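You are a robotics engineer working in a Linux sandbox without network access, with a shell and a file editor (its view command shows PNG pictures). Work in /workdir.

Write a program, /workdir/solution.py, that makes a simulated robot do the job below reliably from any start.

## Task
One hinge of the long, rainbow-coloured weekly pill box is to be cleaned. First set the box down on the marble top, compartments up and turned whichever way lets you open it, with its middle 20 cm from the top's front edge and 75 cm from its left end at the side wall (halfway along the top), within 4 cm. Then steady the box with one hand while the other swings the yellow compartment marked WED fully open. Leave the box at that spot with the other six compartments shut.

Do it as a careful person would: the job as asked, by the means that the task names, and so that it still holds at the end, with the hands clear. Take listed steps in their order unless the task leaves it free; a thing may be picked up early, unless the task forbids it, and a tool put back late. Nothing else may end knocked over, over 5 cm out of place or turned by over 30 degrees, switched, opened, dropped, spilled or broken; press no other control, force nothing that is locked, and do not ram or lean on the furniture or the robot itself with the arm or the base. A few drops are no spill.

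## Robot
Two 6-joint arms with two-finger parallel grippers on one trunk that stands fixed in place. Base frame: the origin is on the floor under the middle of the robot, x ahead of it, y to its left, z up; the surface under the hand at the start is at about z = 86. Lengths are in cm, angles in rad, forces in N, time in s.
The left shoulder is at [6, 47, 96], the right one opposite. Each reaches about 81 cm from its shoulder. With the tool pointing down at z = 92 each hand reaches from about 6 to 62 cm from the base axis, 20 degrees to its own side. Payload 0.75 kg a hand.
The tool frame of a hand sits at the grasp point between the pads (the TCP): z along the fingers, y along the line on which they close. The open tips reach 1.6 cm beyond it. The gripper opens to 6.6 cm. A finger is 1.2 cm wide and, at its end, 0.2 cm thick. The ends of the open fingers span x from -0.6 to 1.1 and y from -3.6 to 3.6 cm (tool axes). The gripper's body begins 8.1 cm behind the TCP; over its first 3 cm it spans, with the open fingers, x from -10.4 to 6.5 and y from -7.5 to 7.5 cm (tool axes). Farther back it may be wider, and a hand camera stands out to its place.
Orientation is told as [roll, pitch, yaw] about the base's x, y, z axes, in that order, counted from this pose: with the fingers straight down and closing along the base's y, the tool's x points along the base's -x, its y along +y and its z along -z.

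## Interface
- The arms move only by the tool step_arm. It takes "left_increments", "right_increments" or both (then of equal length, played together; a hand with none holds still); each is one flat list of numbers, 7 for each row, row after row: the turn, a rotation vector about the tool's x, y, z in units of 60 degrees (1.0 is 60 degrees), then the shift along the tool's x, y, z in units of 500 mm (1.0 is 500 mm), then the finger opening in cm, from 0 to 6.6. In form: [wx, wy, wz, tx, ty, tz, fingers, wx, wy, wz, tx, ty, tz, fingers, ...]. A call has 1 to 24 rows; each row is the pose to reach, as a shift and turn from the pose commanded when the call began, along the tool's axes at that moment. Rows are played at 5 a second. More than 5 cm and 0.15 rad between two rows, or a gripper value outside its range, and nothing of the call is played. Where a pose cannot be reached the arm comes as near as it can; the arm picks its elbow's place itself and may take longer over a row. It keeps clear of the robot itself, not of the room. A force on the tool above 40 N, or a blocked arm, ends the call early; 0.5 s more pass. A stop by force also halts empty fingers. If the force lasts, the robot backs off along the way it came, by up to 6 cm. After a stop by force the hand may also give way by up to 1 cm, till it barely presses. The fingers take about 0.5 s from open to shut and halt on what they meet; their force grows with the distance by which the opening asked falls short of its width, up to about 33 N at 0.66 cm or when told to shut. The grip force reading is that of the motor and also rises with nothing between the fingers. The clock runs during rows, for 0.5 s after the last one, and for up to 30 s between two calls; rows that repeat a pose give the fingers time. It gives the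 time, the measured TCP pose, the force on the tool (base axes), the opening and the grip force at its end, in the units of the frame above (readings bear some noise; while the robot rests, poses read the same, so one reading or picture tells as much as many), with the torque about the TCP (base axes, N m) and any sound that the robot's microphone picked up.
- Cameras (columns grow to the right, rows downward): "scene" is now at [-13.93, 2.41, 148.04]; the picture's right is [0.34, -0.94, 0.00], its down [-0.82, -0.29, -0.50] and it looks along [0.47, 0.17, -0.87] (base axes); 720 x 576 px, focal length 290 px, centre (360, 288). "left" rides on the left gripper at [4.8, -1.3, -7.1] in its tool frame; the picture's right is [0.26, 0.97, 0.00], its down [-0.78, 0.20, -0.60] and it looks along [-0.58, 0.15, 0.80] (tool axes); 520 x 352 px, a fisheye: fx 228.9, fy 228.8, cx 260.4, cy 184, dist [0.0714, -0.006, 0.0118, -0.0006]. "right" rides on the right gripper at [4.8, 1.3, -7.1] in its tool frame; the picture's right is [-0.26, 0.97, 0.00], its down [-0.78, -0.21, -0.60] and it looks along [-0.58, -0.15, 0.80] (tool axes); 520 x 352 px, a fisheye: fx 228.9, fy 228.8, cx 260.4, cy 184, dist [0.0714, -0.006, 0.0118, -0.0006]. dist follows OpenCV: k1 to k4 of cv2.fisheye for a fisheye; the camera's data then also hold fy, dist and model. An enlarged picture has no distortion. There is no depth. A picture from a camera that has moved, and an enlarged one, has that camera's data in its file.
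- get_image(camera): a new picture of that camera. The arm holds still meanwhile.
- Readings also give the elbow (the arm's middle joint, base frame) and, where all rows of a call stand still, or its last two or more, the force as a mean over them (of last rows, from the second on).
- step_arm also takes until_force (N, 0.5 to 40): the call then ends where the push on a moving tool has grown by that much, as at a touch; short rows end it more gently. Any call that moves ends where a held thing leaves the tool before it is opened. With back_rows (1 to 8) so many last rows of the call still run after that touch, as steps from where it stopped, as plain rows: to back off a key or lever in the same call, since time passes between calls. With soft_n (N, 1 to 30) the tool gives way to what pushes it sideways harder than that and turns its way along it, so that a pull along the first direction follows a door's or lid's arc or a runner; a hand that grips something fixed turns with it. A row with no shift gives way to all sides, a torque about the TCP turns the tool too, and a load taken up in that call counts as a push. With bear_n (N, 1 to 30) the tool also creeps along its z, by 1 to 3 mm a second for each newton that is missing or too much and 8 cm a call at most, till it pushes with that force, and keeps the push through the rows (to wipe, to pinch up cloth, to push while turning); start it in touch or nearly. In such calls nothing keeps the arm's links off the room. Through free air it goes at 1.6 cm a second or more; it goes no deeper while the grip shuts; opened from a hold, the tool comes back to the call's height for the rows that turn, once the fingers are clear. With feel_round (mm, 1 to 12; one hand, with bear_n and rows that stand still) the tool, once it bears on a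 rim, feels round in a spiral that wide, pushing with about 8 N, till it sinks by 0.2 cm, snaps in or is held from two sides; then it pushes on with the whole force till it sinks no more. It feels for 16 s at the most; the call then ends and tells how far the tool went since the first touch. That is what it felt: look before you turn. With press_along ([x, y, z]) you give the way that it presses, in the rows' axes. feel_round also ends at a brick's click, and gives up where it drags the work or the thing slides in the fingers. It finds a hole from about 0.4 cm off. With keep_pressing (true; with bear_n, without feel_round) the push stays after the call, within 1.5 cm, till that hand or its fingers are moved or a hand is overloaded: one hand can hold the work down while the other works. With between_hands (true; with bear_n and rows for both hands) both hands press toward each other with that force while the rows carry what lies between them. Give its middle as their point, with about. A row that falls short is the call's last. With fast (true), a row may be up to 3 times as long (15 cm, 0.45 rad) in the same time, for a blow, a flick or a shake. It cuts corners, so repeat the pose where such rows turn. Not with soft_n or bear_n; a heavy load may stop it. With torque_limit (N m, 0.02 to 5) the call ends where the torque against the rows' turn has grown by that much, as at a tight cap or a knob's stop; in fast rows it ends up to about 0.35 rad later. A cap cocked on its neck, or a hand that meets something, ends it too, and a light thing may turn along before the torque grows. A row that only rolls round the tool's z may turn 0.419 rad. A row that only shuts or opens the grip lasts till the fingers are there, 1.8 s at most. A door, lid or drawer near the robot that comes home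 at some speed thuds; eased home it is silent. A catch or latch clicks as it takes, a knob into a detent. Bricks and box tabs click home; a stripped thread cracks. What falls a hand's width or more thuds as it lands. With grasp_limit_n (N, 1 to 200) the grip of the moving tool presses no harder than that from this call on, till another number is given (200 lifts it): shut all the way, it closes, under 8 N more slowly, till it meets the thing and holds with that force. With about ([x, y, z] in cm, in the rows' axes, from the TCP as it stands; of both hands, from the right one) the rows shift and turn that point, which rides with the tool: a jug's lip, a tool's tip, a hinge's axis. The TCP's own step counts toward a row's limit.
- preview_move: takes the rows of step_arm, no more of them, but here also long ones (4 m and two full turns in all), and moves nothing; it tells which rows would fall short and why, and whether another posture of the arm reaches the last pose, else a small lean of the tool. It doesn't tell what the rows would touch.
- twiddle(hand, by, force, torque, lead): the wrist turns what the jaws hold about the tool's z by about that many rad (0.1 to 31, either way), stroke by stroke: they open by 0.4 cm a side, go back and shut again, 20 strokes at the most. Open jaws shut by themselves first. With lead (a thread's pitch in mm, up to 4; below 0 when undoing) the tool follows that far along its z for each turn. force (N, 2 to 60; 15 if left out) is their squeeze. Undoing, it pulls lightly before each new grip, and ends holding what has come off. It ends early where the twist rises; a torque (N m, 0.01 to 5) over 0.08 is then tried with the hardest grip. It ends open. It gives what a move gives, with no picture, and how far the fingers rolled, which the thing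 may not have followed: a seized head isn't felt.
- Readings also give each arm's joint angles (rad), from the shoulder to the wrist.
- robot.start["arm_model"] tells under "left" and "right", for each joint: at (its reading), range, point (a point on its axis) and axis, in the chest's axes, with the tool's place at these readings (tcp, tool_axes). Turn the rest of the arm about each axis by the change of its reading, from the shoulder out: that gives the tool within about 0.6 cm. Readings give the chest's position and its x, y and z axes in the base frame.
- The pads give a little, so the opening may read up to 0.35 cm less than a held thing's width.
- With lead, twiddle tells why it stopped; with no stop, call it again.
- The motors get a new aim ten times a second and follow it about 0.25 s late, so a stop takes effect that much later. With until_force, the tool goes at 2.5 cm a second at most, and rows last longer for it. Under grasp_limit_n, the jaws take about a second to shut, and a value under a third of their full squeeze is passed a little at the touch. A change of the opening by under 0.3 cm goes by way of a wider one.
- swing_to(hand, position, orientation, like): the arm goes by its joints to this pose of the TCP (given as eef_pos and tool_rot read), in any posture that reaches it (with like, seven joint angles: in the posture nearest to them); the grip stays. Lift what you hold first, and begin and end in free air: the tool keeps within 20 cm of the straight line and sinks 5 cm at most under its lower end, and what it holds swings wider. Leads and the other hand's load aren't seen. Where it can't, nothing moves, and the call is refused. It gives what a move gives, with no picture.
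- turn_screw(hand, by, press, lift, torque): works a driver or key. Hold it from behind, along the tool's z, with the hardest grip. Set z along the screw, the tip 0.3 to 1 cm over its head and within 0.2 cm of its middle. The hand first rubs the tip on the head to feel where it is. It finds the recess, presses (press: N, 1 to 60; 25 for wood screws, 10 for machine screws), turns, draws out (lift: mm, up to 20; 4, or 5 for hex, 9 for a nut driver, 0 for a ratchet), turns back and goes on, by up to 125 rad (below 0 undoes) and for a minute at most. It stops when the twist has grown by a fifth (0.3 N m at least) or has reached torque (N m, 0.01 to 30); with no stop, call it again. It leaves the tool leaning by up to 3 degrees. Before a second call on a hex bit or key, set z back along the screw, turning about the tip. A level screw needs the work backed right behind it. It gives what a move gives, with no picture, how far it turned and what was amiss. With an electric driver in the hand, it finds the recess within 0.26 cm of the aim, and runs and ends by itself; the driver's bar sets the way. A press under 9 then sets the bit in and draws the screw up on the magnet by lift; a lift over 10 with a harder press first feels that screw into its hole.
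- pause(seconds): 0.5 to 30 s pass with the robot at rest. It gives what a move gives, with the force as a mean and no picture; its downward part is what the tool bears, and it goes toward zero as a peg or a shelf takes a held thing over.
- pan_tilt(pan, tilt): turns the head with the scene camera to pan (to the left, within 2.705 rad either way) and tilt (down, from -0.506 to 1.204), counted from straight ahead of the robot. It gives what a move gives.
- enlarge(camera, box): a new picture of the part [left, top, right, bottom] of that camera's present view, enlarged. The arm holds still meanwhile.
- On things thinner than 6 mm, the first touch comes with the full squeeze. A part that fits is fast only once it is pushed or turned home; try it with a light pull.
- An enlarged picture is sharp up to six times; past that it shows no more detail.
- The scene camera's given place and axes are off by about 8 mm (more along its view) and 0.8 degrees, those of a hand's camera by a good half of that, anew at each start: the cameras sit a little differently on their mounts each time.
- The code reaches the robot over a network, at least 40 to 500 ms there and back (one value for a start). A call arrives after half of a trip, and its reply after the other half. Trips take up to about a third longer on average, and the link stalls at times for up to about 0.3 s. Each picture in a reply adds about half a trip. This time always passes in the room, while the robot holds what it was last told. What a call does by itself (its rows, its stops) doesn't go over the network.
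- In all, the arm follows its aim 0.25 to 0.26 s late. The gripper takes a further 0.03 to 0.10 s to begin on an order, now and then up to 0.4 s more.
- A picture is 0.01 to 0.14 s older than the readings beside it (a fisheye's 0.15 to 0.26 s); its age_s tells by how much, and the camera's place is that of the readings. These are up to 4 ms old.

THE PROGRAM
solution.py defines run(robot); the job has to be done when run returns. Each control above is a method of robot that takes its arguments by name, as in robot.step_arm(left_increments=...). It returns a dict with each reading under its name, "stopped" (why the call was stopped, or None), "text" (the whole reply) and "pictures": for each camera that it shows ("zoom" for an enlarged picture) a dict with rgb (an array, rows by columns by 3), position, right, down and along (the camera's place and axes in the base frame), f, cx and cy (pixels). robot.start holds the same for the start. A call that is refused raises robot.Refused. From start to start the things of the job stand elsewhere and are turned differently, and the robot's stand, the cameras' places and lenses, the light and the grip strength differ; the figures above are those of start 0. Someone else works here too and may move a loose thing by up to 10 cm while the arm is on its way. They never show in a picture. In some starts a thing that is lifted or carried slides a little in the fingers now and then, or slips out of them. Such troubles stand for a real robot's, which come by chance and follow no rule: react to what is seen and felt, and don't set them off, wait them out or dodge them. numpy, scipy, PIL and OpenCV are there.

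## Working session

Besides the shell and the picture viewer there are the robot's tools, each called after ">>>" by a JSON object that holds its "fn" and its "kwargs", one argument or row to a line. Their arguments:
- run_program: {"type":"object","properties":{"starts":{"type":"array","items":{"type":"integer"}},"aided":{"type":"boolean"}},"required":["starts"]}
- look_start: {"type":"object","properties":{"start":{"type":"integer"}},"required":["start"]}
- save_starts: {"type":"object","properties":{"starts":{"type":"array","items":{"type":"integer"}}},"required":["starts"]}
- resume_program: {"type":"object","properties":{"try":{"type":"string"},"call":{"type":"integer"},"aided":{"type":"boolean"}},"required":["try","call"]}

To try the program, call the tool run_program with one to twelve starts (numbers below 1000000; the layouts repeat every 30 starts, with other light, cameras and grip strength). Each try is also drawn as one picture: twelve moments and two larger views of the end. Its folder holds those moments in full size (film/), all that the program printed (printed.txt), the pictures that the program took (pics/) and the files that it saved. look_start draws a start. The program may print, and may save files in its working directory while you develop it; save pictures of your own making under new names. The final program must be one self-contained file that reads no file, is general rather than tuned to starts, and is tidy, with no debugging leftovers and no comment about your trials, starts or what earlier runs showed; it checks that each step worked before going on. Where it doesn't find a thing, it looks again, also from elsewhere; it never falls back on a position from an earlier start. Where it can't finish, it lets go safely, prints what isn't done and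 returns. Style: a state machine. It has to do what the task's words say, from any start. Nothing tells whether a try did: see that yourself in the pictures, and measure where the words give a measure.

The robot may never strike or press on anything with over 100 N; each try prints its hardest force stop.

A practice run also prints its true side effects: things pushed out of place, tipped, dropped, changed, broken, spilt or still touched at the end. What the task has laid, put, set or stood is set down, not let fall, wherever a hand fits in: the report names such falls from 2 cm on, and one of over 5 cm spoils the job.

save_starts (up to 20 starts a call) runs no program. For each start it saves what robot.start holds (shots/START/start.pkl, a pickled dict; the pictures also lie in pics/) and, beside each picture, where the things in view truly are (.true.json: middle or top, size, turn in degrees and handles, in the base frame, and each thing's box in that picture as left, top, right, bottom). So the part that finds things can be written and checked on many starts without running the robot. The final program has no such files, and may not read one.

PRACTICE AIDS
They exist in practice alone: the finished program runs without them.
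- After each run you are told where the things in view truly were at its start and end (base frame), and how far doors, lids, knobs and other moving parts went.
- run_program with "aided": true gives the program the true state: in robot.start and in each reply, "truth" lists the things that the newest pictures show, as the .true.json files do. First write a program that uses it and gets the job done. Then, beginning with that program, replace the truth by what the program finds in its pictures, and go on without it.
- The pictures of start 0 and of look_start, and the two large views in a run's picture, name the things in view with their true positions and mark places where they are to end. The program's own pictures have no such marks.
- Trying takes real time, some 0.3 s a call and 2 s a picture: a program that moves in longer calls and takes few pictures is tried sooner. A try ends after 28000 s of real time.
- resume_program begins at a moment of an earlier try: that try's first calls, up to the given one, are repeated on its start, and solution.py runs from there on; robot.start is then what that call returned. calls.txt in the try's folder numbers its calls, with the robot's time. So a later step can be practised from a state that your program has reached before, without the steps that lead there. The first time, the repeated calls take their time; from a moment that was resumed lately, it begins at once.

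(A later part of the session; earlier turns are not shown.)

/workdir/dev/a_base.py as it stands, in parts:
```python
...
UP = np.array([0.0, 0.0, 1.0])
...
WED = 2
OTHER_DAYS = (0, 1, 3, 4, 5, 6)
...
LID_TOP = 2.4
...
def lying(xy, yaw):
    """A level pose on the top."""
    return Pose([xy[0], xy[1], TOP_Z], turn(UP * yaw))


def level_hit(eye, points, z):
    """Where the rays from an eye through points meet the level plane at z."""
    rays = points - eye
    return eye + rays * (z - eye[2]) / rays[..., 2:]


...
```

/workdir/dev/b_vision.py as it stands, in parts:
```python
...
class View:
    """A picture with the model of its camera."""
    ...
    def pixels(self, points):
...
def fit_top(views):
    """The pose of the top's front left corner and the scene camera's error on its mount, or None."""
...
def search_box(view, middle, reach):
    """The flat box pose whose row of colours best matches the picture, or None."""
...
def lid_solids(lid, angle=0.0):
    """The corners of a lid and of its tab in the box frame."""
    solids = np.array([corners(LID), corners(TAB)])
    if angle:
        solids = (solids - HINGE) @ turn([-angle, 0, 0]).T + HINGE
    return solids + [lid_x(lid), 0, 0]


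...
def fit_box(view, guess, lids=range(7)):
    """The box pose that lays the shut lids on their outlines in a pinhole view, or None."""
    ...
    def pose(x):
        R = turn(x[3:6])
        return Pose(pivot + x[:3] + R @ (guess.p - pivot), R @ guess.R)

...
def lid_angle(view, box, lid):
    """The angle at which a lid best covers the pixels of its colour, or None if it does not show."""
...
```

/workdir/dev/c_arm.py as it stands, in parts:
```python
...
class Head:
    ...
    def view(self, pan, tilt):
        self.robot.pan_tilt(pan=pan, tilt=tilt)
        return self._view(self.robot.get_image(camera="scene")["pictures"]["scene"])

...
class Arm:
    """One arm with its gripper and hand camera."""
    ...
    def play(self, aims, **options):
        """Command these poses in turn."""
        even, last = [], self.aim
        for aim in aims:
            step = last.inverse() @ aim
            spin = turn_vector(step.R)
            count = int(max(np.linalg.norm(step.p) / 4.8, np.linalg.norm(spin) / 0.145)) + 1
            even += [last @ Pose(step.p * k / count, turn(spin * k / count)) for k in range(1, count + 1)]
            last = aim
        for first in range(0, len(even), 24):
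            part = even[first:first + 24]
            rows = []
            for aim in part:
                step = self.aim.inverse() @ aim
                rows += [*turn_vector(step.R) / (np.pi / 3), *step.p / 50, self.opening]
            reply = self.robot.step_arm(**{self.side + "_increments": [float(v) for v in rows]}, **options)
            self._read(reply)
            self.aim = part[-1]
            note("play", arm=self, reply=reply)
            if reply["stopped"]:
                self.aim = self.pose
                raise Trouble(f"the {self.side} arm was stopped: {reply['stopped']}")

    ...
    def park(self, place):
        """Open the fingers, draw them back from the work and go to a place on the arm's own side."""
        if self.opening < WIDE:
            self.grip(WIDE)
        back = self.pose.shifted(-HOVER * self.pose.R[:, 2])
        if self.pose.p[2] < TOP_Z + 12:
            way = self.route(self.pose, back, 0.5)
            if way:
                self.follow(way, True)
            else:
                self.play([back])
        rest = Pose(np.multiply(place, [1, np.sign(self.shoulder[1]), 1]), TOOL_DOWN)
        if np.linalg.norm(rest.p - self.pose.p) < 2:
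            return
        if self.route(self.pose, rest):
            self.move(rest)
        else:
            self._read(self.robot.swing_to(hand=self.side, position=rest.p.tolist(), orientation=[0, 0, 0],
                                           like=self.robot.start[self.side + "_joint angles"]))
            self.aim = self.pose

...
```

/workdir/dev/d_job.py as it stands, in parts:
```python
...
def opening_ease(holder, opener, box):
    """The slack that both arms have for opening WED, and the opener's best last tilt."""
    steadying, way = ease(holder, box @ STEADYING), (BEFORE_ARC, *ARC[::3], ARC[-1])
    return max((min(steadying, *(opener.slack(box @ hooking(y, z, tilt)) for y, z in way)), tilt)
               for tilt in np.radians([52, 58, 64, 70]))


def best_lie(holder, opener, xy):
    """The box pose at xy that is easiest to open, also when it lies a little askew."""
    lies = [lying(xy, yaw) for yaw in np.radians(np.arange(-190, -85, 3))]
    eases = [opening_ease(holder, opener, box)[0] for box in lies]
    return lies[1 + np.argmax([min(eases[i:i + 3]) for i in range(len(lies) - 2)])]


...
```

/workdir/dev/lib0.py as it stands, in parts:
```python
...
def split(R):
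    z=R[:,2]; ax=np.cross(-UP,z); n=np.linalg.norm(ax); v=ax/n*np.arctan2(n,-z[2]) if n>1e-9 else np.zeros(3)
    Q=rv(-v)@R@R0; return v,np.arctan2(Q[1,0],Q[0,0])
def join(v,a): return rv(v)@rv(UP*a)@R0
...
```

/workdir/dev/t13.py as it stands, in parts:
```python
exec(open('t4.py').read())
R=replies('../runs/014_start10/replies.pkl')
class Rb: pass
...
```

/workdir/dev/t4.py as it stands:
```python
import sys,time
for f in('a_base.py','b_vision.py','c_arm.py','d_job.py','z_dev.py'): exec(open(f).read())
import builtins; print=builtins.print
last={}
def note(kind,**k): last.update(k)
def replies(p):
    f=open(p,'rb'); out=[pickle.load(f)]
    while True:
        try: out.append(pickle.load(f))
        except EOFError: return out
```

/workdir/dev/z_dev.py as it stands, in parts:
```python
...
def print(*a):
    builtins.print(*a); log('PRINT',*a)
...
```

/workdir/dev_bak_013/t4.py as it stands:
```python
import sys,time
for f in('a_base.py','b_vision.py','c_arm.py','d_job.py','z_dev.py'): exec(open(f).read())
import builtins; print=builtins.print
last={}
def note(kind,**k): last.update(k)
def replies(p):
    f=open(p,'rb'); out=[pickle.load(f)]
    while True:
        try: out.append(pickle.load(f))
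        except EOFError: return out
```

View /tmp/m.png

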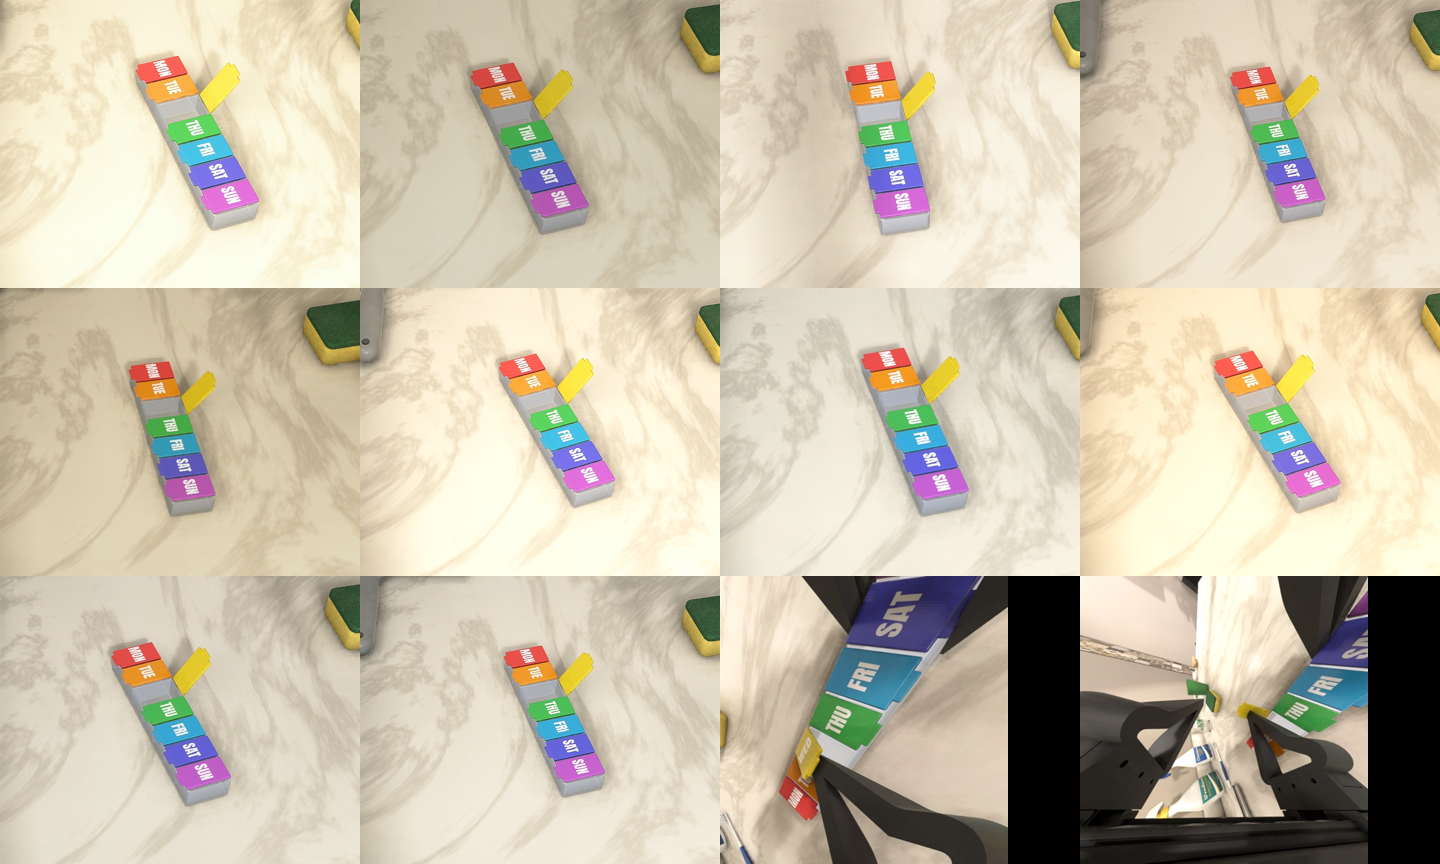

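>>> {"fn": "run_program", "kwargs": {
  "starts": [300,392,486,578,644,739,811,904,1102,1215],
  "aided": false
}}

```text
start 300: the program ran to its end; ended at 185 s after 89 calls; force stops 0; side effects: none; picture: runs/020_start300/film.png
truly, at the start (base frame, cm): pill box middle [42.4, 8.2, 87.1], turned 140.0 degrees; marble top top [63.5, -10.0, 86.0], turned -90.0 degrees; flip middle [44.5, 6.6, 88.4], turned to -0.0 degrees (shut 0.0, open 125.0); flip middle [36.4, 13.2, 88.4], turned to -0.0 degrees (shut 0.0, open 125.0); flip middle [38.5, 11.6, 88.4], turned to -0.0 degrees (shut 0.0, open 125.0); flip middle [40.5, 9.9, 88.4], turned to -0.0 degrees (shut 0.0, open 125.0); flip middle [42.5, 8.3, 88.4], turned to -0.0 degrees (shut 0.0, open 125.0); flip middle [46.5, 5.0, 88.4], turned to -0.0 degrees (shut 0.0, open 125.0); flip middle [48.5, 3.3, 88.4], turned to -0.0 degrees (shut 0.0, open 125.0)
truly, at the end (base frame, cm): pill box middle [46.9, -9.6, 87.1], turned -130.0 degrees; marble top top [63.5, -10.0, 86.0], turned -90.0 degrees; flip middle [51.2, -9.9, 90.1], turned to 125.0 degrees (shut 0.0, open 125.0); flip middle [41.8, -15.5, 88.4], turned to -0.0 degrees (shut 0.0, open 125.0); flip middle [43.5, -13.6, 88.4], turned to -0.0 degrees (shut 0.0, open 125.0); flip middle [45.2, -11.6, 88.4], turned to -0.0 degrees (shut 0.0, open 125.0); flip middle [46.8, -9.6, 88.4], turned to -0.0 degrees (shut 0.0, open 125.0); flip middle [50.2, -5.6, 88.4], turned to -0.0 degrees (shut 0.0, open 125.0); flip middle [51.9, -3.6, 88.4], turned to -0.0 degrees (shut 0.0, open 125.0); sponge middle [62.0, -32.0, 87.6]; plastic cup middle [64.0, -45.0, 91.0], turned -90.0 degrees
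truly, parts that move: flip turns from 0 (shut) to 125 (open) degrees: -0 at the start, -0 to -0 on the way, -0 at the end; flip turns from 0 (shut) to 125 (open) degrees: -0 at the start, -0 to -0 on the way, -0 at the end; flip turns from 0 (shut) to 125 (open) degrees: -0 at the start, -0 to -0 on the way, -0 at the end; flip turns from 0 (shut) to 125 (open) degrees: -0 at the start, -0 to -0 on the way, -0 at the end; flip turns from 0 (shut) to 125 (open) degrees: -0 at the start, -0 to -0 on the way, -0 at the end; flip turns from 0 (shut) to 125 (open) degrees: -0 at the start, -0 to -0 on the way, -0 at the end; flip turns from 0 (shut) to 125 (open) degrees: -0 at the start, -0 to -0 on the way, -0 at the end; top left drawer slides from 0 (shut) to 420 (open) mm: -0 at the start, -0 to -0 on the way, -0 at the end
The box lies on its spot with WED fully open and the other lids shut.

start 392: the program ran to its end; ended at 350 s after 195 calls; force stops 0; side effects: none; picture: runs/020_start392/film.png
truly, at the start (base frame, cm): pill box middle [43.7, 5.4, 87.1], turned -94.0 degrees; marble top top [63.5, -10.0, 86.0], turned -90.0 degrees; flip middle [43.8, 8.0, 88.4], turned to -0.0 degrees (shut 0.0, open 125.0); flip middle [44.2, 13.2, 88.4], turned to -0.0 degrees (shut 0.0, open 125.0); flip middle [44.0, 10.6, 88.4], turned to -0.0 degrees (shut 0.0, open 125.0); flip middle [43.1, -2.4, 88.4], turned to -0.0 degrees (shut 0.0, open 125.0); flip middle [43.2, 0.2, 88.4], turned to -0.0 degrees (shut 0.0, open 125.0); flip middle [43.6, 5.4, 88.4], turned to -0.0 degrees (shut 0.0, open 125.0); flip middle [43.4, 2.8, 88.4], turned to -0.0 degrees (shut 0.0, open 125.0); squeegee middle [67.0, 10.0, 87.2], turned -90.0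 degrees
truly, at the end (base frame, cm): pill box middle [47.8, -8.9, 87.1], turned -118.0 degrees; marble top top [63.5, -10.0, 86.0], turned -90.0 degrees; flip middle [52.0, -8.3, 90.1], turned to 125.0 degrees (shut 0.0, open 125.0); flip middle [44.0, -15.7, 88.4], turned to -0.0 degrees (shut 0.0, open 125.0); flip middle [45.2, -13.5, 88.4], turned to -0.0 degrees (shut 0.0, open 125.0); flip middle [46.4, -11.2, 88.4], turned to -0.0 degrees (shut 0.0, open 125.0); flip middle [47.7, -8.9, 88.4], turned to -0.0 degrees (shut 0.0, open 125.0); flip middle [50.2, -4.3, 88.4], turned to -0.0 degrees (shut 0.0, open 125.0); flip middle [51.4, -2.0, 88.4], turned to -0.0 degrees (shut 0.0, open 125.0); sponge middle [62.0, -32.0, 87.6]; plastic cup middle [64.0, -45.0, 91.0], turned -90.0 degrees
truly, parts that move: flip turns from 0 (shut) to 125 (open) degrees: -0 at the start, -0 to -0 on the way, -0 at the end; flip turns from 0 (shut) to 125 (open) degrees: -0 at the start, -0 to -0 on the way, -0 at the end; flip turns from 0 (shut) to 125 (open) degrees: -0 at the start, -0 to -0 on the way, -0 at the end; flip turns from 0 (shut) to 125 (open) degrees: -0 at the start, -0 to -0 on the way, -0 at the end; flip turns from 0 (shut) to 125 (open) degrees: -0 at the start, -0 to -0 on the way, -0 at the end; flip turns from 0 (shut) to 125 (open) degrees: -0 at the start, -0 to -0 on the way, -0 at the end; flip turns from 0 (shut) to 125 (open) degrees: -0 at the start, -0 to -0 on the way, -0 at the end; left cupboard door turns from 0 (shut) to 105 (open) degrees: 0 at the start, 0 to 0 on the way, 0 at the end
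Could not swing the WED lid open: the left arm has no way to [54.8 -9.  93.7]
The box lies on its spot with WED fully open and the other lids shut.

start 486: the program ran to its end; ended at 195 s after 95 calls; force stops 0; side effects: none; picture: runs/020_start486/film.png
truly, at the start (base frame, cm): pill box middle [43.2, 8.4, 87.1], turned 121.0 degrees; marble top top [63.5, -10.0, 86.0], turned -90.0 degrees; flip middle [44.6, 6.2, 88.4], turned to -0.0 degrees (shut 0.0, open 125.0); flip middle [39.3, 15.1, 88.4], turned to -0.0 degrees (shut 0.0, open 125.0); flip middle [40.6, 12.9, 88.4], turned to -0.0 degrees (shut 0.0, open 125.0); flip middle [41.9, 10.7, 88.4], turned to -0.0 degrees (shut 0.0, open 125.0); flip middle [46.0, 4.0, 88.4], turned to -0.0 degrees (shut 0.0, open 125.0); flip middle [47.3, 1.8, 88.4], turned to -0.0 degrees (shut 0.0, open 125.0); flip middle [43.3, 8.4, 88.4], turned to -0.0 degrees (shut 0.0, open 125.0)
truly, at the end (base frame, cm): pill box middle [47.0, -9.3, 87.1], turned -123.0 degrees; marble top top [63.5, -10.0, 86.0], turned -90.0 degrees; flip middle [51.3, -9.0, 90.1], turned to 125.0 degrees (shut 0.0, open 125.0); flip middle [42.7, -15.8, 88.4], turned to -0.0 degrees (shut 0.0, open 125.0); flip middle [44.2, -13.6, 88.4], turned to 0.0 degrees (shut 0.0, open 125.0); flip middle [45.6, -11.4, 88.4], turned to -0.0 degrees (shut 0.0, open 125.0); flip middle [47.0, -9.3, 88.4], turned to -0.0 degrees (shut 0.0, open 125.0); flip middle [49.8, -4.9, 88.4], turned to -0.0 degrees (shut 0.0, open 125.0); flip middle [51.2, -2.7, 88.4], turned to -0.0 degrees (shut 0.0, open 125.0); sponge middle [62.0, -32.0, 87.6]; plastic cup middle [64.0, -45.0, 91.0], turned -90.0 degrees
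truly, parts that move: flip turns from 0 (shut) to 125 (open) degrees: -0 at the start, -0 to -0 on the way, -0 at the end; flip turns from 0 (shut) to 125 (open) degrees: -0 at the start, -0 to -0 on the way, -0 at the end; flip turns from 0 (shut) to 125 (open) degrees: -0 at the start, -0 to -0 on the way, -0 at the end; flip turns from 0 (shut) to 125 (open) degrees: -0 at the start, -0 to -0 on the way, -0 at the end; flip turns from 0 (shut) to 125 (open) degrees: -0 at the start, -0 to -0 on the way, -0 at the end; flip turns from 0 (shut) to 125 (open) degrees: -0 at the start, -0 to -0 on the way, -0 at the end; flip turns from 0 (shut) to 125 (open) degrees: -0 at the start, -0 to -0 on the way, -0 at the end; top left drawer slides from 0 (shut) to 420 (open) mm: -0 at the start, -0 to -0 on the way, -0 at the end
The box lies on its spot with WED fully open and the other lids shut.

start 578: the program ran to its end; ended at 174 s after 91 calls; force stops 0; side effects: none; picture: runs/020_start578/film.png
truly, at the start (base frame, cm): pill box middle [44.5, 7.8, 87.1], turned 57.0 degrees; marble top top [63.5, -10.0, 86.0], turned -90.0 degrees; flip middle [43.1, 5.6, 88.4], turned to -0.0 degrees (shut 0.0, open 125.0); flip middle [40.3, 1.2, 88.4], turned to -0.0 degrees (shut 0.0, open 125.0); flip middle [41.7, 3.4, 88.4], turned to -0.0 degrees (shut 0.0, open 125.0); flip middle [44.6, 7.7, 88.4], turned to -0.0 degrees (shut 0.0, open 125.0); flip middle [46.0, 9.9, 88.4], turned to -0.0 degrees (shut 0.0, open 125.0); flip middle [47.5, 12.1, 88.4], turned to -0.0 degrees (shut 0.0, open 125.0); flip middle [48.9, 14.3, 88.4], turned to -0.0 degrees (shut 0.0, open 125.0); sponge middle [62.0, -32.0, 87.6]
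truly, at the end (base frame, cm): pill box middle [47.6, -9.8, 87.1], turned -124.0 degrees; marble top top [63.5, -10.0, 86.0], turned -90.0 degrees; flip middle [51.9, -9.5, 90.1], turned to 125.0 degrees (shut 0.0, open 125.0); flip middle [43.1, -16.1, 88.4], turned to -0.0 degrees (shut 0.0, open 125.0); flip middle [44.5, -14.0, 88.4], turned to -0.0 degrees (shut 0.0, open 125.0); flip middle [46.0, -11.8, 88.4], turned to -0.0 degrees (shut 0.0, open 125.0); flip middle [47.5, -9.7, 88.4], turned to -0.0 degrees (shut 0.0, open 125.0); flip middle [50.4, -5.4, 88.4], turned to -0.0 degrees (shut 0.0, open 125.0); flip middle [51.9, -3.3, 88.4], turned to -0.0 degrees (shut 0.0, open 125.0); sponge middle [62.0, -32.0, 87.6]; plastic cup middle [64.0, -45.0, 91.0], turned -90.0 degrees
truly, parts that move: flip turns from 0 (shut) to 125 (open) degrees: -0 at the start, -0 to -0 on the way, -0 at the end; flip turns from 0 (shut) to 125 (open) degrees: -0 at the start, -0 to -0 on the way, -0 at the end; flip turns from 0 (shut) to 125 (open) degrees: -0 at the start, -0 to -0 on the way, -0 at the end; flip turns from 0 (shut) to 125 (open) degrees: -0 at the start, -0 to -0 on the way, -0 at the end; flip turns from 0 (shut) to 125 (open) degrees: -0 at the start, -0 to -0 on the way, -0 at the end; flip turns from 0 (shut) to 125 (open) degrees: -0 at the start, -0 to -0 on the way, -0 at the end; flip turns from 0 (shut) to 125 (open) degrees: -0 at the start, -0 to -0 on the way, -0 at the end; top left drawer slides from 0 (shut) to 420 (open) mm: -0 at the start, -0 to -0 on the way, -0 at the end
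The box lies on its spot with WED fully open and the other lids shut.

start 644: the program ran to its end; ended at 143 s after 71 calls; force stops 0; side effects: none; picture: runs/020_start644/film.png
truly, at the start (base frame, cm): pill box middle [43.9, 3.4, 87.1], turned -118.0 degrees; marble top top [63.5, -10.0, 86.0], turned -90.0 degrees; flip middle [45.0, 5.7, 88.4], turned to -0.0 degrees (shut 0.0, open 125.0); flip middle [40.2, -3.5, 88.4], turned to -0.0 degrees (shut 0.0, open 125.0); flip middle [46.2, 8.0, 88.4], turned to -0.0 degrees (shut 0.0, open 125.0); flip middle [47.4, 10.4, 88.4], turned to -0.0 degrees (shut 0.0, open 125.0); flip middle [43.8, 3.4, 88.4], turned to -0.0 degrees (shut 0.0, open 125.0); flip middle [42.6, 1.1, 88.4], turned to -0.0 degrees (shut 0.0, open 125.0); flip middle [41.4, -1.2, 88.4], turned to -0.0 degrees (shut 0.0, open 125.0); sponge middle [62.0, -32.0, 87.6]; squeegee middle [67.0, 10.0, 87.2], turned -90.0 degrees
truly, at the end (base frame, cm): pill box middle [47.0, -9.3, 87.1], turned -128.0 degrees; marble top top [63.5, -10.0, 86.0], turned -90.0 degrees; flip middle [51.2, -9.4, 90.1], turned to 125.0 degrees (shut 0.0, open 125.0); flip middle [42.1, -15.4, 88.4], turned to -0.0 degrees (shut 0.0, open 125.0); flip middle [43.7, -13.4, 88.4], turned to -0.0 degrees (shut 0.0, open 125.0); flip middle [45.3, -11.3, 88.4], turned to -0.0 degrees (shut 0.0, open 125.0); flip middle [46.9, -9.3, 88.4], turned to -0.0 degrees (shut 0.0, open 125.0); flip middle [50.1, -5.2, 88.4], turned to -0.0 degrees (shut 0.0, open 125.0); flip middle [51.7, -3.1, 88.4], turned to -0.0 degrees (shut 0.0, open 125.0); sponge middle [62.0, -32.0, 87.6]; plastic cup middle [64.0, -45.0, 91.0], turned -90.0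 degrees
truly, parts that move: flip turns from 0 (shut) to 125 (open) degrees: -0 at the start, -0 to -0 on the way, -0 at the end; flip turns from 0 (shut) to 125 (open) degrees: -0 at the start, -0 to -0 on the way, -0 at the end; flip turns from 0 (shut) to 125 (open) degrees: -0 at the start, -0 to -0 on the way, -0 at the end; flip turns from 0 (shut) to 125 (open) degrees: -0 at the start, -0 to -0 on the way, -0 at the end; flip turns from 0 (shut) to 125 (open) degrees: -0 at the start, -0 to -0 on the way, -0 at the end; flip turns from 0 (shut) to 125 (open) degrees: -0 at the start, -0 to -0 on the way, -0 at the end; flip turns from 0 (shut) to 125 (open) degrees: -0 at the start, -0 to -0 on the way, -0 at the end; left cupboard door turns from 0 (shut) to 105 (open) degrees: 0 at the start, 0 to 0 on the way, 0 at the end
The box lies on its spot with WED fully open and the other lids shut.

start 739: the program ran to its end; ended at 200 s after 107 calls; force stops 0; side effects: none; picture: runs/020_start739/film.png
truly, at the start (base frame, cm): pill box middle [42.7, 6.1, 87.1], turned -25.0 degrees; marble top top [63.5, -10.0, 86.0], turned -90.0 degrees; flip middle [40.3, 7.1, 88.4], turned to -0.0 degrees (shut 0.0, open 125.0); flip middle [35.6, 9.3, 88.4], turned to -0.0 degrees (shut 0.0, open 125.0); flip middle [38.0, 8.2, 88.4], turned to -0.0 degrees (shut 0.0, open 125.0); flip middle [42.7, 6.0, 88.4], turned to -0.0 degrees (shut 0.0, open 125.0); flip middle [45.0, 4.9, 88.4], turned to -0.0 degrees (shut 0.0, open 125.0); flip middle [47.4, 3.8, 88.4], turned to -0.0 degrees (shut 0.0, open 125.0); flip middle [49.7, 2.7, 88.4], turned to -0.0 degrees (shut 0.0, open 125.0); sponge middle [62.0, -32.0, 87.6]; squeegee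 middle [67.0, 10.0, 87.2], turned -90.0 degrees
truly, at the end (base frame, cm): pill box middle [47.7, -9.8, 87.1], turned -126.0 degrees; marble top top [63.5, -10.0, 86.0], turned -90.0 degrees; flip middle [52.0, -9.8, 90.1], turned to 125.0 degrees (shut 0.0, open 125.0); flip middle [43.0, -16.1, 88.4], turned to -0.0 degrees (shut 0.0, open 125.0); flip middle [44.5, -14.0, 88.4], turned to -0.0 degrees (shut 0.0, open 125.0); flip middle [46.0, -11.9, 88.4], turned to -0.0 degrees (shut 0.0, open 125.0); flip middle [47.6, -9.8, 88.4], turned to -0.0 degrees (shut 0.0, open 125.0); flip middle [50.7, -5.6, 88.4], turned to -0.0 degrees (shut 0.0, open 125.0); flip middle [52.2, -3.5, 88.4], turned to -0.0 degrees (shut 0.0, open 125.0); sponge middle [62.0, -32.0, 87.6]; plastic cup middle [64.0, -45.0, 91.0], turned -90.0 degrees
truly, parts that move: flip turns from 0 (shut) to 125 (open) degrees: -0 at the start, -0 to -0 on the way, -0 at the end; flip turns from 0 (shut) to 125 (open) degrees: -0 at the start, -0 to -0 on the way, -0 at the end; flip turns from 0 (shut) to 125 (open) degrees: -0 at the start, -0 to -0 on the way, -0 at the end; flip turns from 0 (shut) to 125 (open) degrees: -0 at the start, -0 to -0 on the way, -0 at the end; flip turns from 0 (shut) to 125 (open) degrees: -0 at the start, -0 to -0 on the way, -0 at the end; flip turns from 0 (shut) to 125 (open) degrees: -0 at the start, -0 to -0 on the way, -0 at the end; flip turns from 0 (shut) to 125 (open) degrees: -0 at the start, -0 to -0 on the way, -0 at the end; top left drawer slides from 0 (shut) to 420 (open) mm: -0 at the start, -0 to -0 on the way, -0 at the end
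Could not pick the box up: the left arm was stopped: stopped in row 6 (left hand): the held thing left the tool; the commanded pose is now the measured one
The box lies on its spot with WED fully open and the other lids shut.

start 811: the program ran to its end; ended at 177 s after 97 calls; force stops 0; side effects: none; picture: runs/020_start811/film.png
truly, at the start (base frame, cm): pill box middle [45.8, 7.3, 87.1], turned 110.0 degrees; marble top top [63.5, -5.0, 86.0], turned -90.0 degrees; flip middle [46.8, 4.9, 88.4], turned to -0.0 degrees (shut 0.0, open 125.0); flip middle [48.5, 0.0, 88.4], turned to -0.0 degrees (shut 0.0, open 125.0); flip middle [43.2, 14.7, 88.4], turned to -0.0 degrees (shut 0.0, open 125.0); flip middle [47.7, 2.4, 88.4], turned to -0.0 degrees (shut 0.0, open 125.0); flip middle [44.1, 12.2, 88.4], turned to -0.0 degrees (shut 0.0, open 125.0); flip middle [45.0, 9.8, 88.4], turned to -0.0 degrees (shut 0.0, open 125.0); flip middle [45.9, 7.3, 88.4], turned to -0.0 degrees (shut 0.0, open 125.0); sponge middle [62.0, -27.0, 87.6]; plastic cup middle [64.0, -40.0, 91.0], turned -90.0 degrees
truly, at the end (base frame, cm): pill box middle [47.8, -4.5, 87.1], turned -164.0 degrees; marble top top [63.5, -5.0, 86.0], turned -90.0 degrees; flip middle [51.3, -7.0, 90.1], turned to 125.0 degrees (shut 0.0, open 125.0); flip middle [40.3, -6.5, 88.4], turned to -0.0 degrees (shut 0.0, open 125.0); flip middle [42.8, -5.8, 88.4], turned to -0.0 degrees (shut 0.0, open 125.0); flip middle [45.3, -5.1, 88.4], turned to -0.0 degrees (shut 0.0, open 125.0); flip middle [47.8, -4.4, 88.4], turned to -0.0 degrees (shut 0.0, open 125.0); flip middle [52.8, -2.9, 88.4], turned to -0.0 degrees (shut 0.0, open 125.0); sponge middle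 [62.0, -27.0, 87.6]; flip middle [55.3, -2.2, 88.4], turned to -0.0 degrees (shut 0.0, open 125.0); plastic cup middle [64.0, -40.0, 91.0], turned -90.0 degrees
truly, parts that move: flip turns from 0 (shut) to 125 (open) degrees: -0 at the start, -0 to -0 on the way, -0 at the end; flip turns from 0 (shut) to 125 (open) degrees: -0 at the start, -0 to -0 on the way, -0 at the end; flip turns from 0 (shut) to 125 (open) degrees: -0 at the start, -0 to -0 on the way, -0 at the end; flip turns from 0 (shut) to 125 (open) degrees: -0 at the start, -0 to -0 on the way, -0 at the end; flip turns from 0 (shut) to 125 (open) degrees: -0 at the start, -0 to -0 on the way, -0 at the end; flip turns from 0 (shut) to 125 (open) degrees: -0 at the start, -0 to -0 on the way, -0 at the end; flip turns from 0 (shut) to 125 (open) degrees: -0 at the start, -0 to -0 on the way, -0 at the end; left cupboard door turns from 0 (shut) to 105 (open) degrees: 0 at the start, 0 to 0 on the way, 0 at the end
The box lies on its spot with WED fully open and the other lids shut.

start 904: the program ran to its end; ended at 208 s after 94 calls; force stops 0; side effects: none; picture: runs/020_start904/film.png
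truly, at the start (base frame, cm): pill box middle [40.4, 6.5, 87.1], turned 142.0 degrees; marble top top [58.5, -10.0, 86.0], turned -90.0 degrees; flip middle [42.5, 5.0, 88.4], turned to -0.0 degrees (shut 0.0, open 125.0); flip middle [34.3, 11.4, 88.4], turned to -0.0 degrees (shut 0.0, open 125.0); flip middle [36.4, 9.8, 88.4], turned to -0.0 degrees (shut 0.0, open 125.0); flip middle [38.4, 8.2, 88.4], turned to -0.0 degrees (shut 0.0, open 125.0); flip middle [40.5, 6.6, 88.4], turned to -0.0 degrees (shut 0.0, open 125.0); flip middle [44.6, 3.4, 88.4], turned to -0.0 degrees (shut 0.0, open 125.0); flip middle [46.6, 1.8, 88.4], turned to -0.0 degrees (shut 0.0, open 125.0); squeegee middle [62.0, 10.0, 87.2], turned -90.0 degrees; sponge middle [57.0, -32.0, 87.6]; microfibre cloth middle [66.1, 45.9, 86.3]; top left drawer middle [47.6, 42.5, 69.3], slid to -0.0 (shut 0.0, open 42.0); plastic cup middle [59.0, -45.0, 91.0], turned -90.0 degrees; measuring jug middle [83.0, 13.0, 93.2], turned -30.0 degrees
truly, at the end (base frame, cm): pill box middle [42.0, -9.9, 87.1], turned -162.0 degrees; marble top top [58.5, -10.0, 86.0], turned -90.0 degrees; flip middle [45.5, -12.3, 90.1], turned to 125.0 degrees (shut 0.0, open 125.0); flip middle [34.6, -12.2, 88.4], turned to -0.0 degrees (shut 0.0, open 125.0); flip middle [37.0, -11.4, 88.4], turned to -0.0 degrees (shut 0.0, open 125.0); flip middle [39.5, -10.6, 88.4], turned to -0.0 degrees (shut 0.0, open 125.0); flip middle [42.0, -9.8, 88.4], turned to -0.0 degrees (shut 0.0, open 125.0); flip middle [46.9, -8.2, 88.4], turned to -0.0 degrees (shut 0.0, open 125.0); flip middle [49.4, -7.3, 88.4], turned to -0.0 degrees (shut 0.0, open 125.0); sponge middle [57.0, -32.0, 87.6]; plastic cup middle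 [59.0, -45.0, 91.0], turned -90.0 degrees
truly, parts that move: flip turns from 0 (shut) to 125 (open) degrees: -0 at the start, -0 to -0 on the way, -0 at the end; flip turns from 0 (shut) to 125 (open) degrees: -0 at the start, -0 to -0 on the way, -0 at the end; flip turns from 0 (shut) to 125 (open) degrees: -0 at the start, -0 to -0 on the way, -0 at the end; flip turns from 0 (shut) to 125 (open) degrees: -0 at the start, -0 to -0 on the way, -0 at the end; flip turns from 0 (shut) to 125 (open) degrees: -0 at the start, -0 to -0 on the way, -0 at the end; flip turns from 0 (shut) to 125 (open) degrees: -0 at the start, -0 to -0 on the way, -0 at the end; flip turns from 0 (shut) to 125 (open) degrees: -0 at the start, -0 to -0 on the way, -0 at the end; top left drawer slides from 0 (shut) to 420 (open) mm: -0 at the start, -0 to -0 on the way, -0 at the end
The box lies on its spot with WED fully open and the other lids shut.

start 1102: the program ran to its end; ended at 168 s after 92 calls; force stops 0; side effects: none; picture: runs/020_start1102/film.png
truly, at the start (base frame, cm): pill box middle [40.1, 10.4, 87.1], turned -67.0 degrees; marble top top [58.5, 0.0, 86.0], turned -90.0 degrees; flip middle [39.0, 12.7, 88.4], turned to -0.0 degrees (shut 0.0, open 125.0); flip middle [36.9, 17.5, 88.4], turned to -0.0 degrees (shut 0.0, open 125.0); flip middle [38.0, 15.1, 88.4], turned to -0.0 degrees (shut 0.0, open 125.0); flip middle [40.0, 10.4, 88.4], turned to -0.0 degrees (shut 0.0, open 125.0); flip middle [41.0, 8.0, 88.4], turned to -0.0 degrees (shut 0.0, open 125.0); flip middle [42.1, 5.6, 88.4], turned to -0.0 degrees (shut 0.0, open 125.0); flip middle [43.1, 3.2, 88.4], turned to -0.0 degrees (shut 0.0, open 125.0); squeegee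 middle [62.0, 20.0, 87.2], turned -90.0 degrees; sponge middle [57.0, -22.0, 87.6]
truly, at the end (base frame, cm): pill box middle [42.4, 0.7, 87.1], turned -174.0 degrees; marble top top [58.5, 0.0, 86.0], turned -90.0 degrees; flip middle [45.4, -2.4, 90.1], turned to 124.6 degrees (shut 0.0, open 125.0); flip middle [34.7, 0.0, 88.4], turned to -0.0 degrees (shut 0.0, open 125.0); flip middle [37.2, 0.3, 88.4], turned to -0.0 degrees (shut 0.0, open 125.0); flip middle [39.8, 0.6, 88.4], turned to -0.0 degrees (shut 0.0, open 125.0); flip middle [42.4, 0.8, 88.4], turned to -0.0 degrees (shut 0.0, open 125.0); sponge middle [57.0, -22.0, 87.6]; plastic cup middle [59.0, -35.0, 91.0], turned -90.0 degrees; flip middle [47.6, 1.4, 88.4], turned to -0.0 degrees (shut 0.0, open 125.0); flip middle [50.2, 1.7, 88.4], turned to -0.0 degrees (shut 0.0, open 125.0); squeegee middle [62.0, 20.0, 87.2], turned -90.0 degrees
truly, parts that move: flip turns from 0 (shut) to 125 (open) degrees: -0 at the start, -0 to -0 on the way, -0 at the end; flip turns from 0 (shut) to 125 (open) degrees: -0 at the start, -0 to -0 on the way, -0 at the end; flip turns from 0 (shut) to 125 (open) degrees: -0 at the start, -0 to -0 on the way, -0 at the end; flip turns from 0 (shut) to 125 (open) degrees: -0 at the start, -0 to -0 on the way, -0 at the end; flip turns from 0 (shut) to 125 (open) degrees: -0 at the start, -0 to -0 on the way, -0 at the end; flip turns from 0 (shut) to 125 (open) degrees: -0 at the start, -0 to -0 on the way, -0 at the end; flip turns from 0 (shut) to 125 (open) degrees: -0 at the start, -0 to -0 on the way, -0 at the end; left cupboard door turns from 0 (shut) to 105 (open) degrees: 0 at the start, 0 to 0 on the way, 0 at the end
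The box lies on its spot with WED fully open and the other lids shut.

start 1215: the program ran to its end; ended at 169 s after 74 calls; force stops 0; side effects: none; picture: runs/020_start1215/film.png
truly, at the start (base frame, cm): pill box middle [37.9, 0.5, 87.1], turned 9.0 degrees; marble top top [58.5, -10.0, 86.0], turned -90.0 degrees; flip middle [35.3, 0.0, 88.4], turned to -0.0 degrees (shut 0.0, open 125.0); flip middle [30.2, -0.8, 88.4], turned to -0.0 degrees (shut 0.0, open 125.0); flip middle [32.8, -0.4, 88.4], turned to -0.0 degrees (shut 0.0, open 125.0); flip middle [37.9, 0.4, 88.4], turned to -0.0 degrees (shut 0.0, open 125.0); flip middle [40.5, 0.8, 88.4], turned to -0.0 degrees (shut 0.0, open 125.0); flip middle [43.1, 1.2, 88.4], turned to -0.0 degrees (shut 0.0, open 125.0); flip middle [45.6, 1.6, 88.4], turned to -0.0 degrees (shut 0.0, open 125.0); sponge middle [57.0, -32.0, 87.6]; squeegee middle [62.0, 10.0, 87.2], turned -90.0 degrees; plastic cup middle [59.0, -45.0, 91.0], turned -90.0 degrees
truly, at the end (base frame, cm): pill box middle [42.6, -9.9, 87.1], turned -163.0 degrees; marble top top [58.5, -10.0, 86.0], turned -90.0 degrees; flip middle [46.1, -12.3, 90.1], turned to 124.9 degrees (shut 0.0, open 125.0); flip middle [35.1, -12.1, 88.4], turned to -0.0 degrees (shut 0.0, open 125.0); flip middle [37.6, -11.3, 88.4], turned to -0.0 degrees (shut 0.0, open 125.0); flip middle [40.1, -10.5, 88.4], turned to -0.0 degrees (shut 0.0, open 125.0); flip middle [42.6, -9.8, 88.4], turned to -0.0 degrees (shut 0.0, open 125.0); flip middle [47.5, -8.2, 88.4], turned to -0.0 degrees (shut 0.0, open 125.0); flip middle [50.0, -7.4, 88.4], turned to -0.0 degrees (shut 0.0, open 125.0); sponge middle [57.0, -32.0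, 87.6]; plastic cup middle [59.0, -45.0, 91.0], turned -90.0 degrees; top left drawer middle [47.6, 42.5, 69.3], slid to -0.0 (shut 0.0, open 42.0)
truly, parts that move: flip turns from 0 (shut) to 125 (open) degrees: -0 at the start, -0 to -0 on the way, -0 at the end; flip turns from 0 (shut) to 125 (open) degrees: -0 at the start, -0 to -0 on the way, -0 at the end; flip turns from 0 (shut) to 125 (open) degrees: -0 at the start, -0 to -0 on the way, -0 at the end; flip turns from 0 (shut) to 125 (open) degrees: -0 at the start, -0 to -0 on the way, -0 at the end; flip turns from 0 (shut) to 125 (open) degrees: -0 at the start, -0 to -0 on the way, -0 at the end; flip turns from 0 (shut) to 125 (open) degrees: -0 at the start, -0 to -0 on the way, -0 at the end; flip turns from 0 (shut) to 125 (open) degrees: -0 at the start, -0 to -0 on the way, -0 at the end; top left drawer slides from 0 (shut) to 420 (open) mm: -0 at the start, -0 to -0 on the way, -0 at the end
The box lies on its spot with WED fully open and the other lids shut.
```

```bash
cd /workdir/dev; cat > t15.py <<'E'
exec(open('t4.py').read())
import glob,json
from PIL import Image
d='../runs/020_start392/'
print(''.join({'step_arm':'s','enlarge':'e','pan_tilt':'P','get_image':'g','swing_to':'W'}.get(l.split()[-1],'?') for l in open(d+'calls.txt') if l.strip() and l.split()[0].isdigit()))
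def view(f):
    j=json.load(open(f[:-4]+'.json')); j['rgb']=np.array(Image.open(f).convert('RGB')); return View(j)
R=replies('../runs/014_start10/replies.pkl')
class Rb: pass
rb=Rb(); rb.start=R[0]
L,Rr=Arm(rb,'left'),Arm(rb,'right')
sc=sorted(glob.glob(d+'pics/*_scene.png'))[1:]
print(json.load(open(sc[0][:-4]+'.json')).keys())
corner,err=fit_top([view(f) for f in sc[:3]]); spot=best_lie(Rr,L,corner([20,-75,0])); print('spot',spot.p,np.degrees(spot.yaw),opening_ease(Rr,L,spot))
for f in sc[3:]:
    n=int(f.split('/')[-1][:3]); w=view(f); w.pose=w.pose@err
    z=view(d+'pics/%03d_zoom.png'%(n+1)); z.pose=z.pose@err
    b=fit_box(z,search_box(w,spot.p,(30,60)),OTHER_DAYS); a=np.degrees(lid_angle(z,b,2))
    b=lying(level_hit(z.pose.p,b(UP*LID_TOP),88.4),b.yaw)
    print(n,b.p,'yaw %.0f miss %.1f WED %.0f'%(np.degrees(b.yaw),np.linalg.norm(b.p-spot.p),a),np.round(opening_ease(Rr,L,b),2))
E
python3 t15.py
```

```text
esesPgPgPgPgesesessesesessssssPgesesesssesesesesesesesesesesesesesssssPgesesesssesesesesesesesesssssPgesesesssesesesesesesesesesesssssPgesesesssesesesesesesesesssssPgesesesssesesesesesesesssssPge
dict_keys(['position', 'right', 'down', 'along', 'f', 'cx', 'cy', 'age_s'])
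spot [46.98 -9.54 86.  ] -124.0 (np.float64(4.481584350112044), np.float64(1.117010721276371))
13 [43.36  5.86 86.  ] yaw -94 miss 15.8 WED 0 [0.76 1.22]
38 [46.68 -9.04 86.  ] yaw -116 miss 0.6 WED 0 [3.17 1.01]
88 [46.92 -8.99 86.  ] yaw -117 miss 0.6 WED 88 [3.11 1.01]
123 [47.04 -8.82 86.  ] yaw -117 miss 0.7 WED 89 [3.21 1.01]
162 [47.38 -8.86 86.  ] yaw -118 miss 0.8 WED 110 [3.66 1.12]
195 [47.43 -8.71 86.  ] yaw -118 miss 1.0 WED 108 [3.49 1.12]
225 [47.51 -8.49 86.  ] yaw -118 miss 1.2 WED 113 [3.5  1.12]
```

```bash
cd /workdir/dev; cat >> t15.py <<'E'
ims=[]
for n in (88,123,162,225):
    z=view(d+'pics/%03d_zoom.png'%(n+1)); w=view(d+'pics/%03d_scene.png'%n)
    b=fit_box(z,search_box(w,spot.p,(30,60)),OTHER_DAYS)
    c=z.pixels(b([-2.6,2,3.5])).astype(int); sl=np.s_[max(c[1]-90,0):c[1]+90,c[0]-110:c[0]+110]
    m=z.rgb.copy(); m[z.labels==2]=(0,0,0)
    ims.append(np.r_[z.rgb[sl],m[sl]])
    p=z.pixels(b(lid_solids(2,np.radians(125))[0].mean(0)+np.outer([-1.5,-.5,.5,1.5],[0,.574,.819]))).astype(int)
    print(n,[z.rgb[v,u].tolist() for u,v in p])
cv2.imwrite('/tmp/m.png',cv2.resize(np.concatenate(ims,1),None,fx=1.5,fy=1.5)[...,::-1])
E
python3 t15.py | tail -4
```

```text
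88 [[255, 242, 99], [255, 247, 109], [255, 247, 112], [254, 248, 117]]
123 [[255, 244, 101], [255, 247, 109], [255, 246, 112], [255, 249, 116]]
162 [[255, 243, 102], [254, 246, 109], [255, 246, 111], [255, 248, 116]]
225 [[255, 242, 100], [255, 246, 107], [255, 247, 111], [255, 248, 113]]
```

View /tmp/m.png

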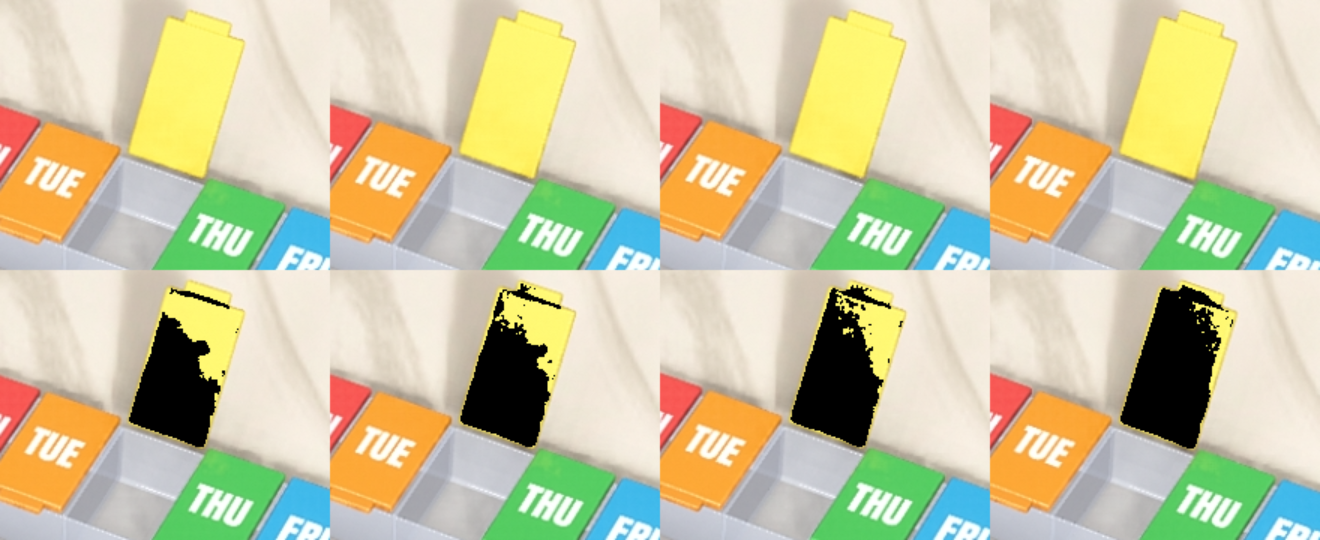

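```bash
cd /workdir/dev; cat > t16.py <<'E'
exec(open('t4.py').read())
import glob,json
from PIL import Image
def view(f):
    j=json.load(open(f[:-4]+'.json')); j['rgb']=np.array(Image.open(f).convert('RGB')); return View(j)
base=COLOURS; rows=[]; bg=[]; ang={}
for d in sorted(glob.glob('../runs/01[2349]_start*')+glob.glob('../runs/020_start*')):
    f=sorted(glob.glob(d+'/pics/*_scene.png'))[-1]; n=int(f.split('/')[-1][:3])
    COLOURS=base
    w=view(f); z=view(d+'/pics/%03d_zoom.png'%(n+1))
    b=fit_box(z,search_box(w,(45,-8),(30,60)),OTHER_DAYS)
    h,s,v=cv2.split(cv2.cvtColor(cv2.GaussianBlur(z.rgb,(0,0),.7).astype(np.float32)/255,cv2.COLOR_RGB2HSV))
    row=[]; allm=np.zeros(h.shape,np.uint8)
    for k in range(7):
        m=np.zeros(h.shape,np.uint8); cv2.fillConvexPoly(m,cv2.convexHull(z.pixels(b(lid_solids(k,np.radians(125)*(k==2))[0])).astype(np.int32)),1); allm|=m
        m=cv2.erode(m,np.ones((7,7),np.uint8))>0; row.append(np.percentile(s[m],10 if k==2 else 60))
    out=(cv2.dilate(allm,np.ones((25,25),np.uint8))==0); out[:, -150:]=0
    bg.append((np.percentile(s[out],99.5),np.median(h[out]),np.percentile(np.where((h>42)&(h<70),s,0)[out],99.9))); rows.append(row)
    for least in (.55,.46,.42,.38):
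        COLOURS=base[:2]+((42,70,least),)+base[3:]; z._labels=None
        ang.setdefault(least,[]).append(np.degrees(lid_angle(z,b,2)))
print(len(rows),'lid sat min',np.min(rows,0),'median',np.median(rows,0)); print('yellow lowest',np.sort(np.array(rows)[:,2])[:6])
bg=np.array(bg); print('marble sat top',np.sort(bg[:,0])[-4:],'in yellow hues',np.sort(bg[:,2])[-4:])
for k,a in ang.items(): print(k,np.sort(a)[:5],np.sort(a)[-3:])
E
timeout 560 python3 t16.py
```

```text
40 lid sat min [0.62 0.73 0.55 0.56 0.68 0.5  0.5 ] median [0.68 0.81 0.75 0.58 0.72 0.53 0.52]
yellow lowest [0.55 0.55 0.56 0.56 0.57 0.58]
marble sat top [0.26 0.27 0.27 0.28] in yellow hues [0.2  0.21 0.21 0.23]
0.55 [113.  120.5 122.  123.5 123.5] [128. 128. 128.]
0.46 [125.  125.  125.  125.  126.5] [128. 128. 128.]
0.42 [125.  126.5 126.5 126.5 126.5] [128. 128. 128.]
0.38 [126.5 126.5 126.5 126.5 126.5] [128. 128. 128.]
```

```bash
cd /workdir; md5sum solution.py dev/final_v1.py; wc -l solution.py; cat dev/mk_final.sh; grep -n "COLOURS" -A12 dev/a_base.py | head -40
```

```text
6658bb94dba3f9932538741cdf0d7833  solution.py
6658bb94dba3f9932538741cdf0d7833  dev/final_v1.py
1020 solution.py
#!/bin/sh
cd /workdir/dev; cat a_base.py b_vision.py c_arm.py d_job.py | grep -v '^ *note(' > ../solution.py
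40:COLOURS = ((345, 374, 0.5), (18, 40, 0.58), (42, 70, 0.55), (95, 150, 0.33),
41-           (175, 215, 0.33), (225, 262, 0.33), (270, 325, 0.3))
42-OTHER, DARK = -1, -2
43-
44-# The gripper.
45-WIDE = 6.6
46-EMPTY_UP_TO = 0.6
47-TIP_X = (-0.15, 0.83)
48-TIP_Z = 1.65
49-BETWEEN_TIPS = np.array([np.mean(TIP_X), 0, TIP_Z])
50-LOWER_TIP = BETWEEN_TIPS + [0, WIDE / 2, 0]
51-
52-# The moves.
```

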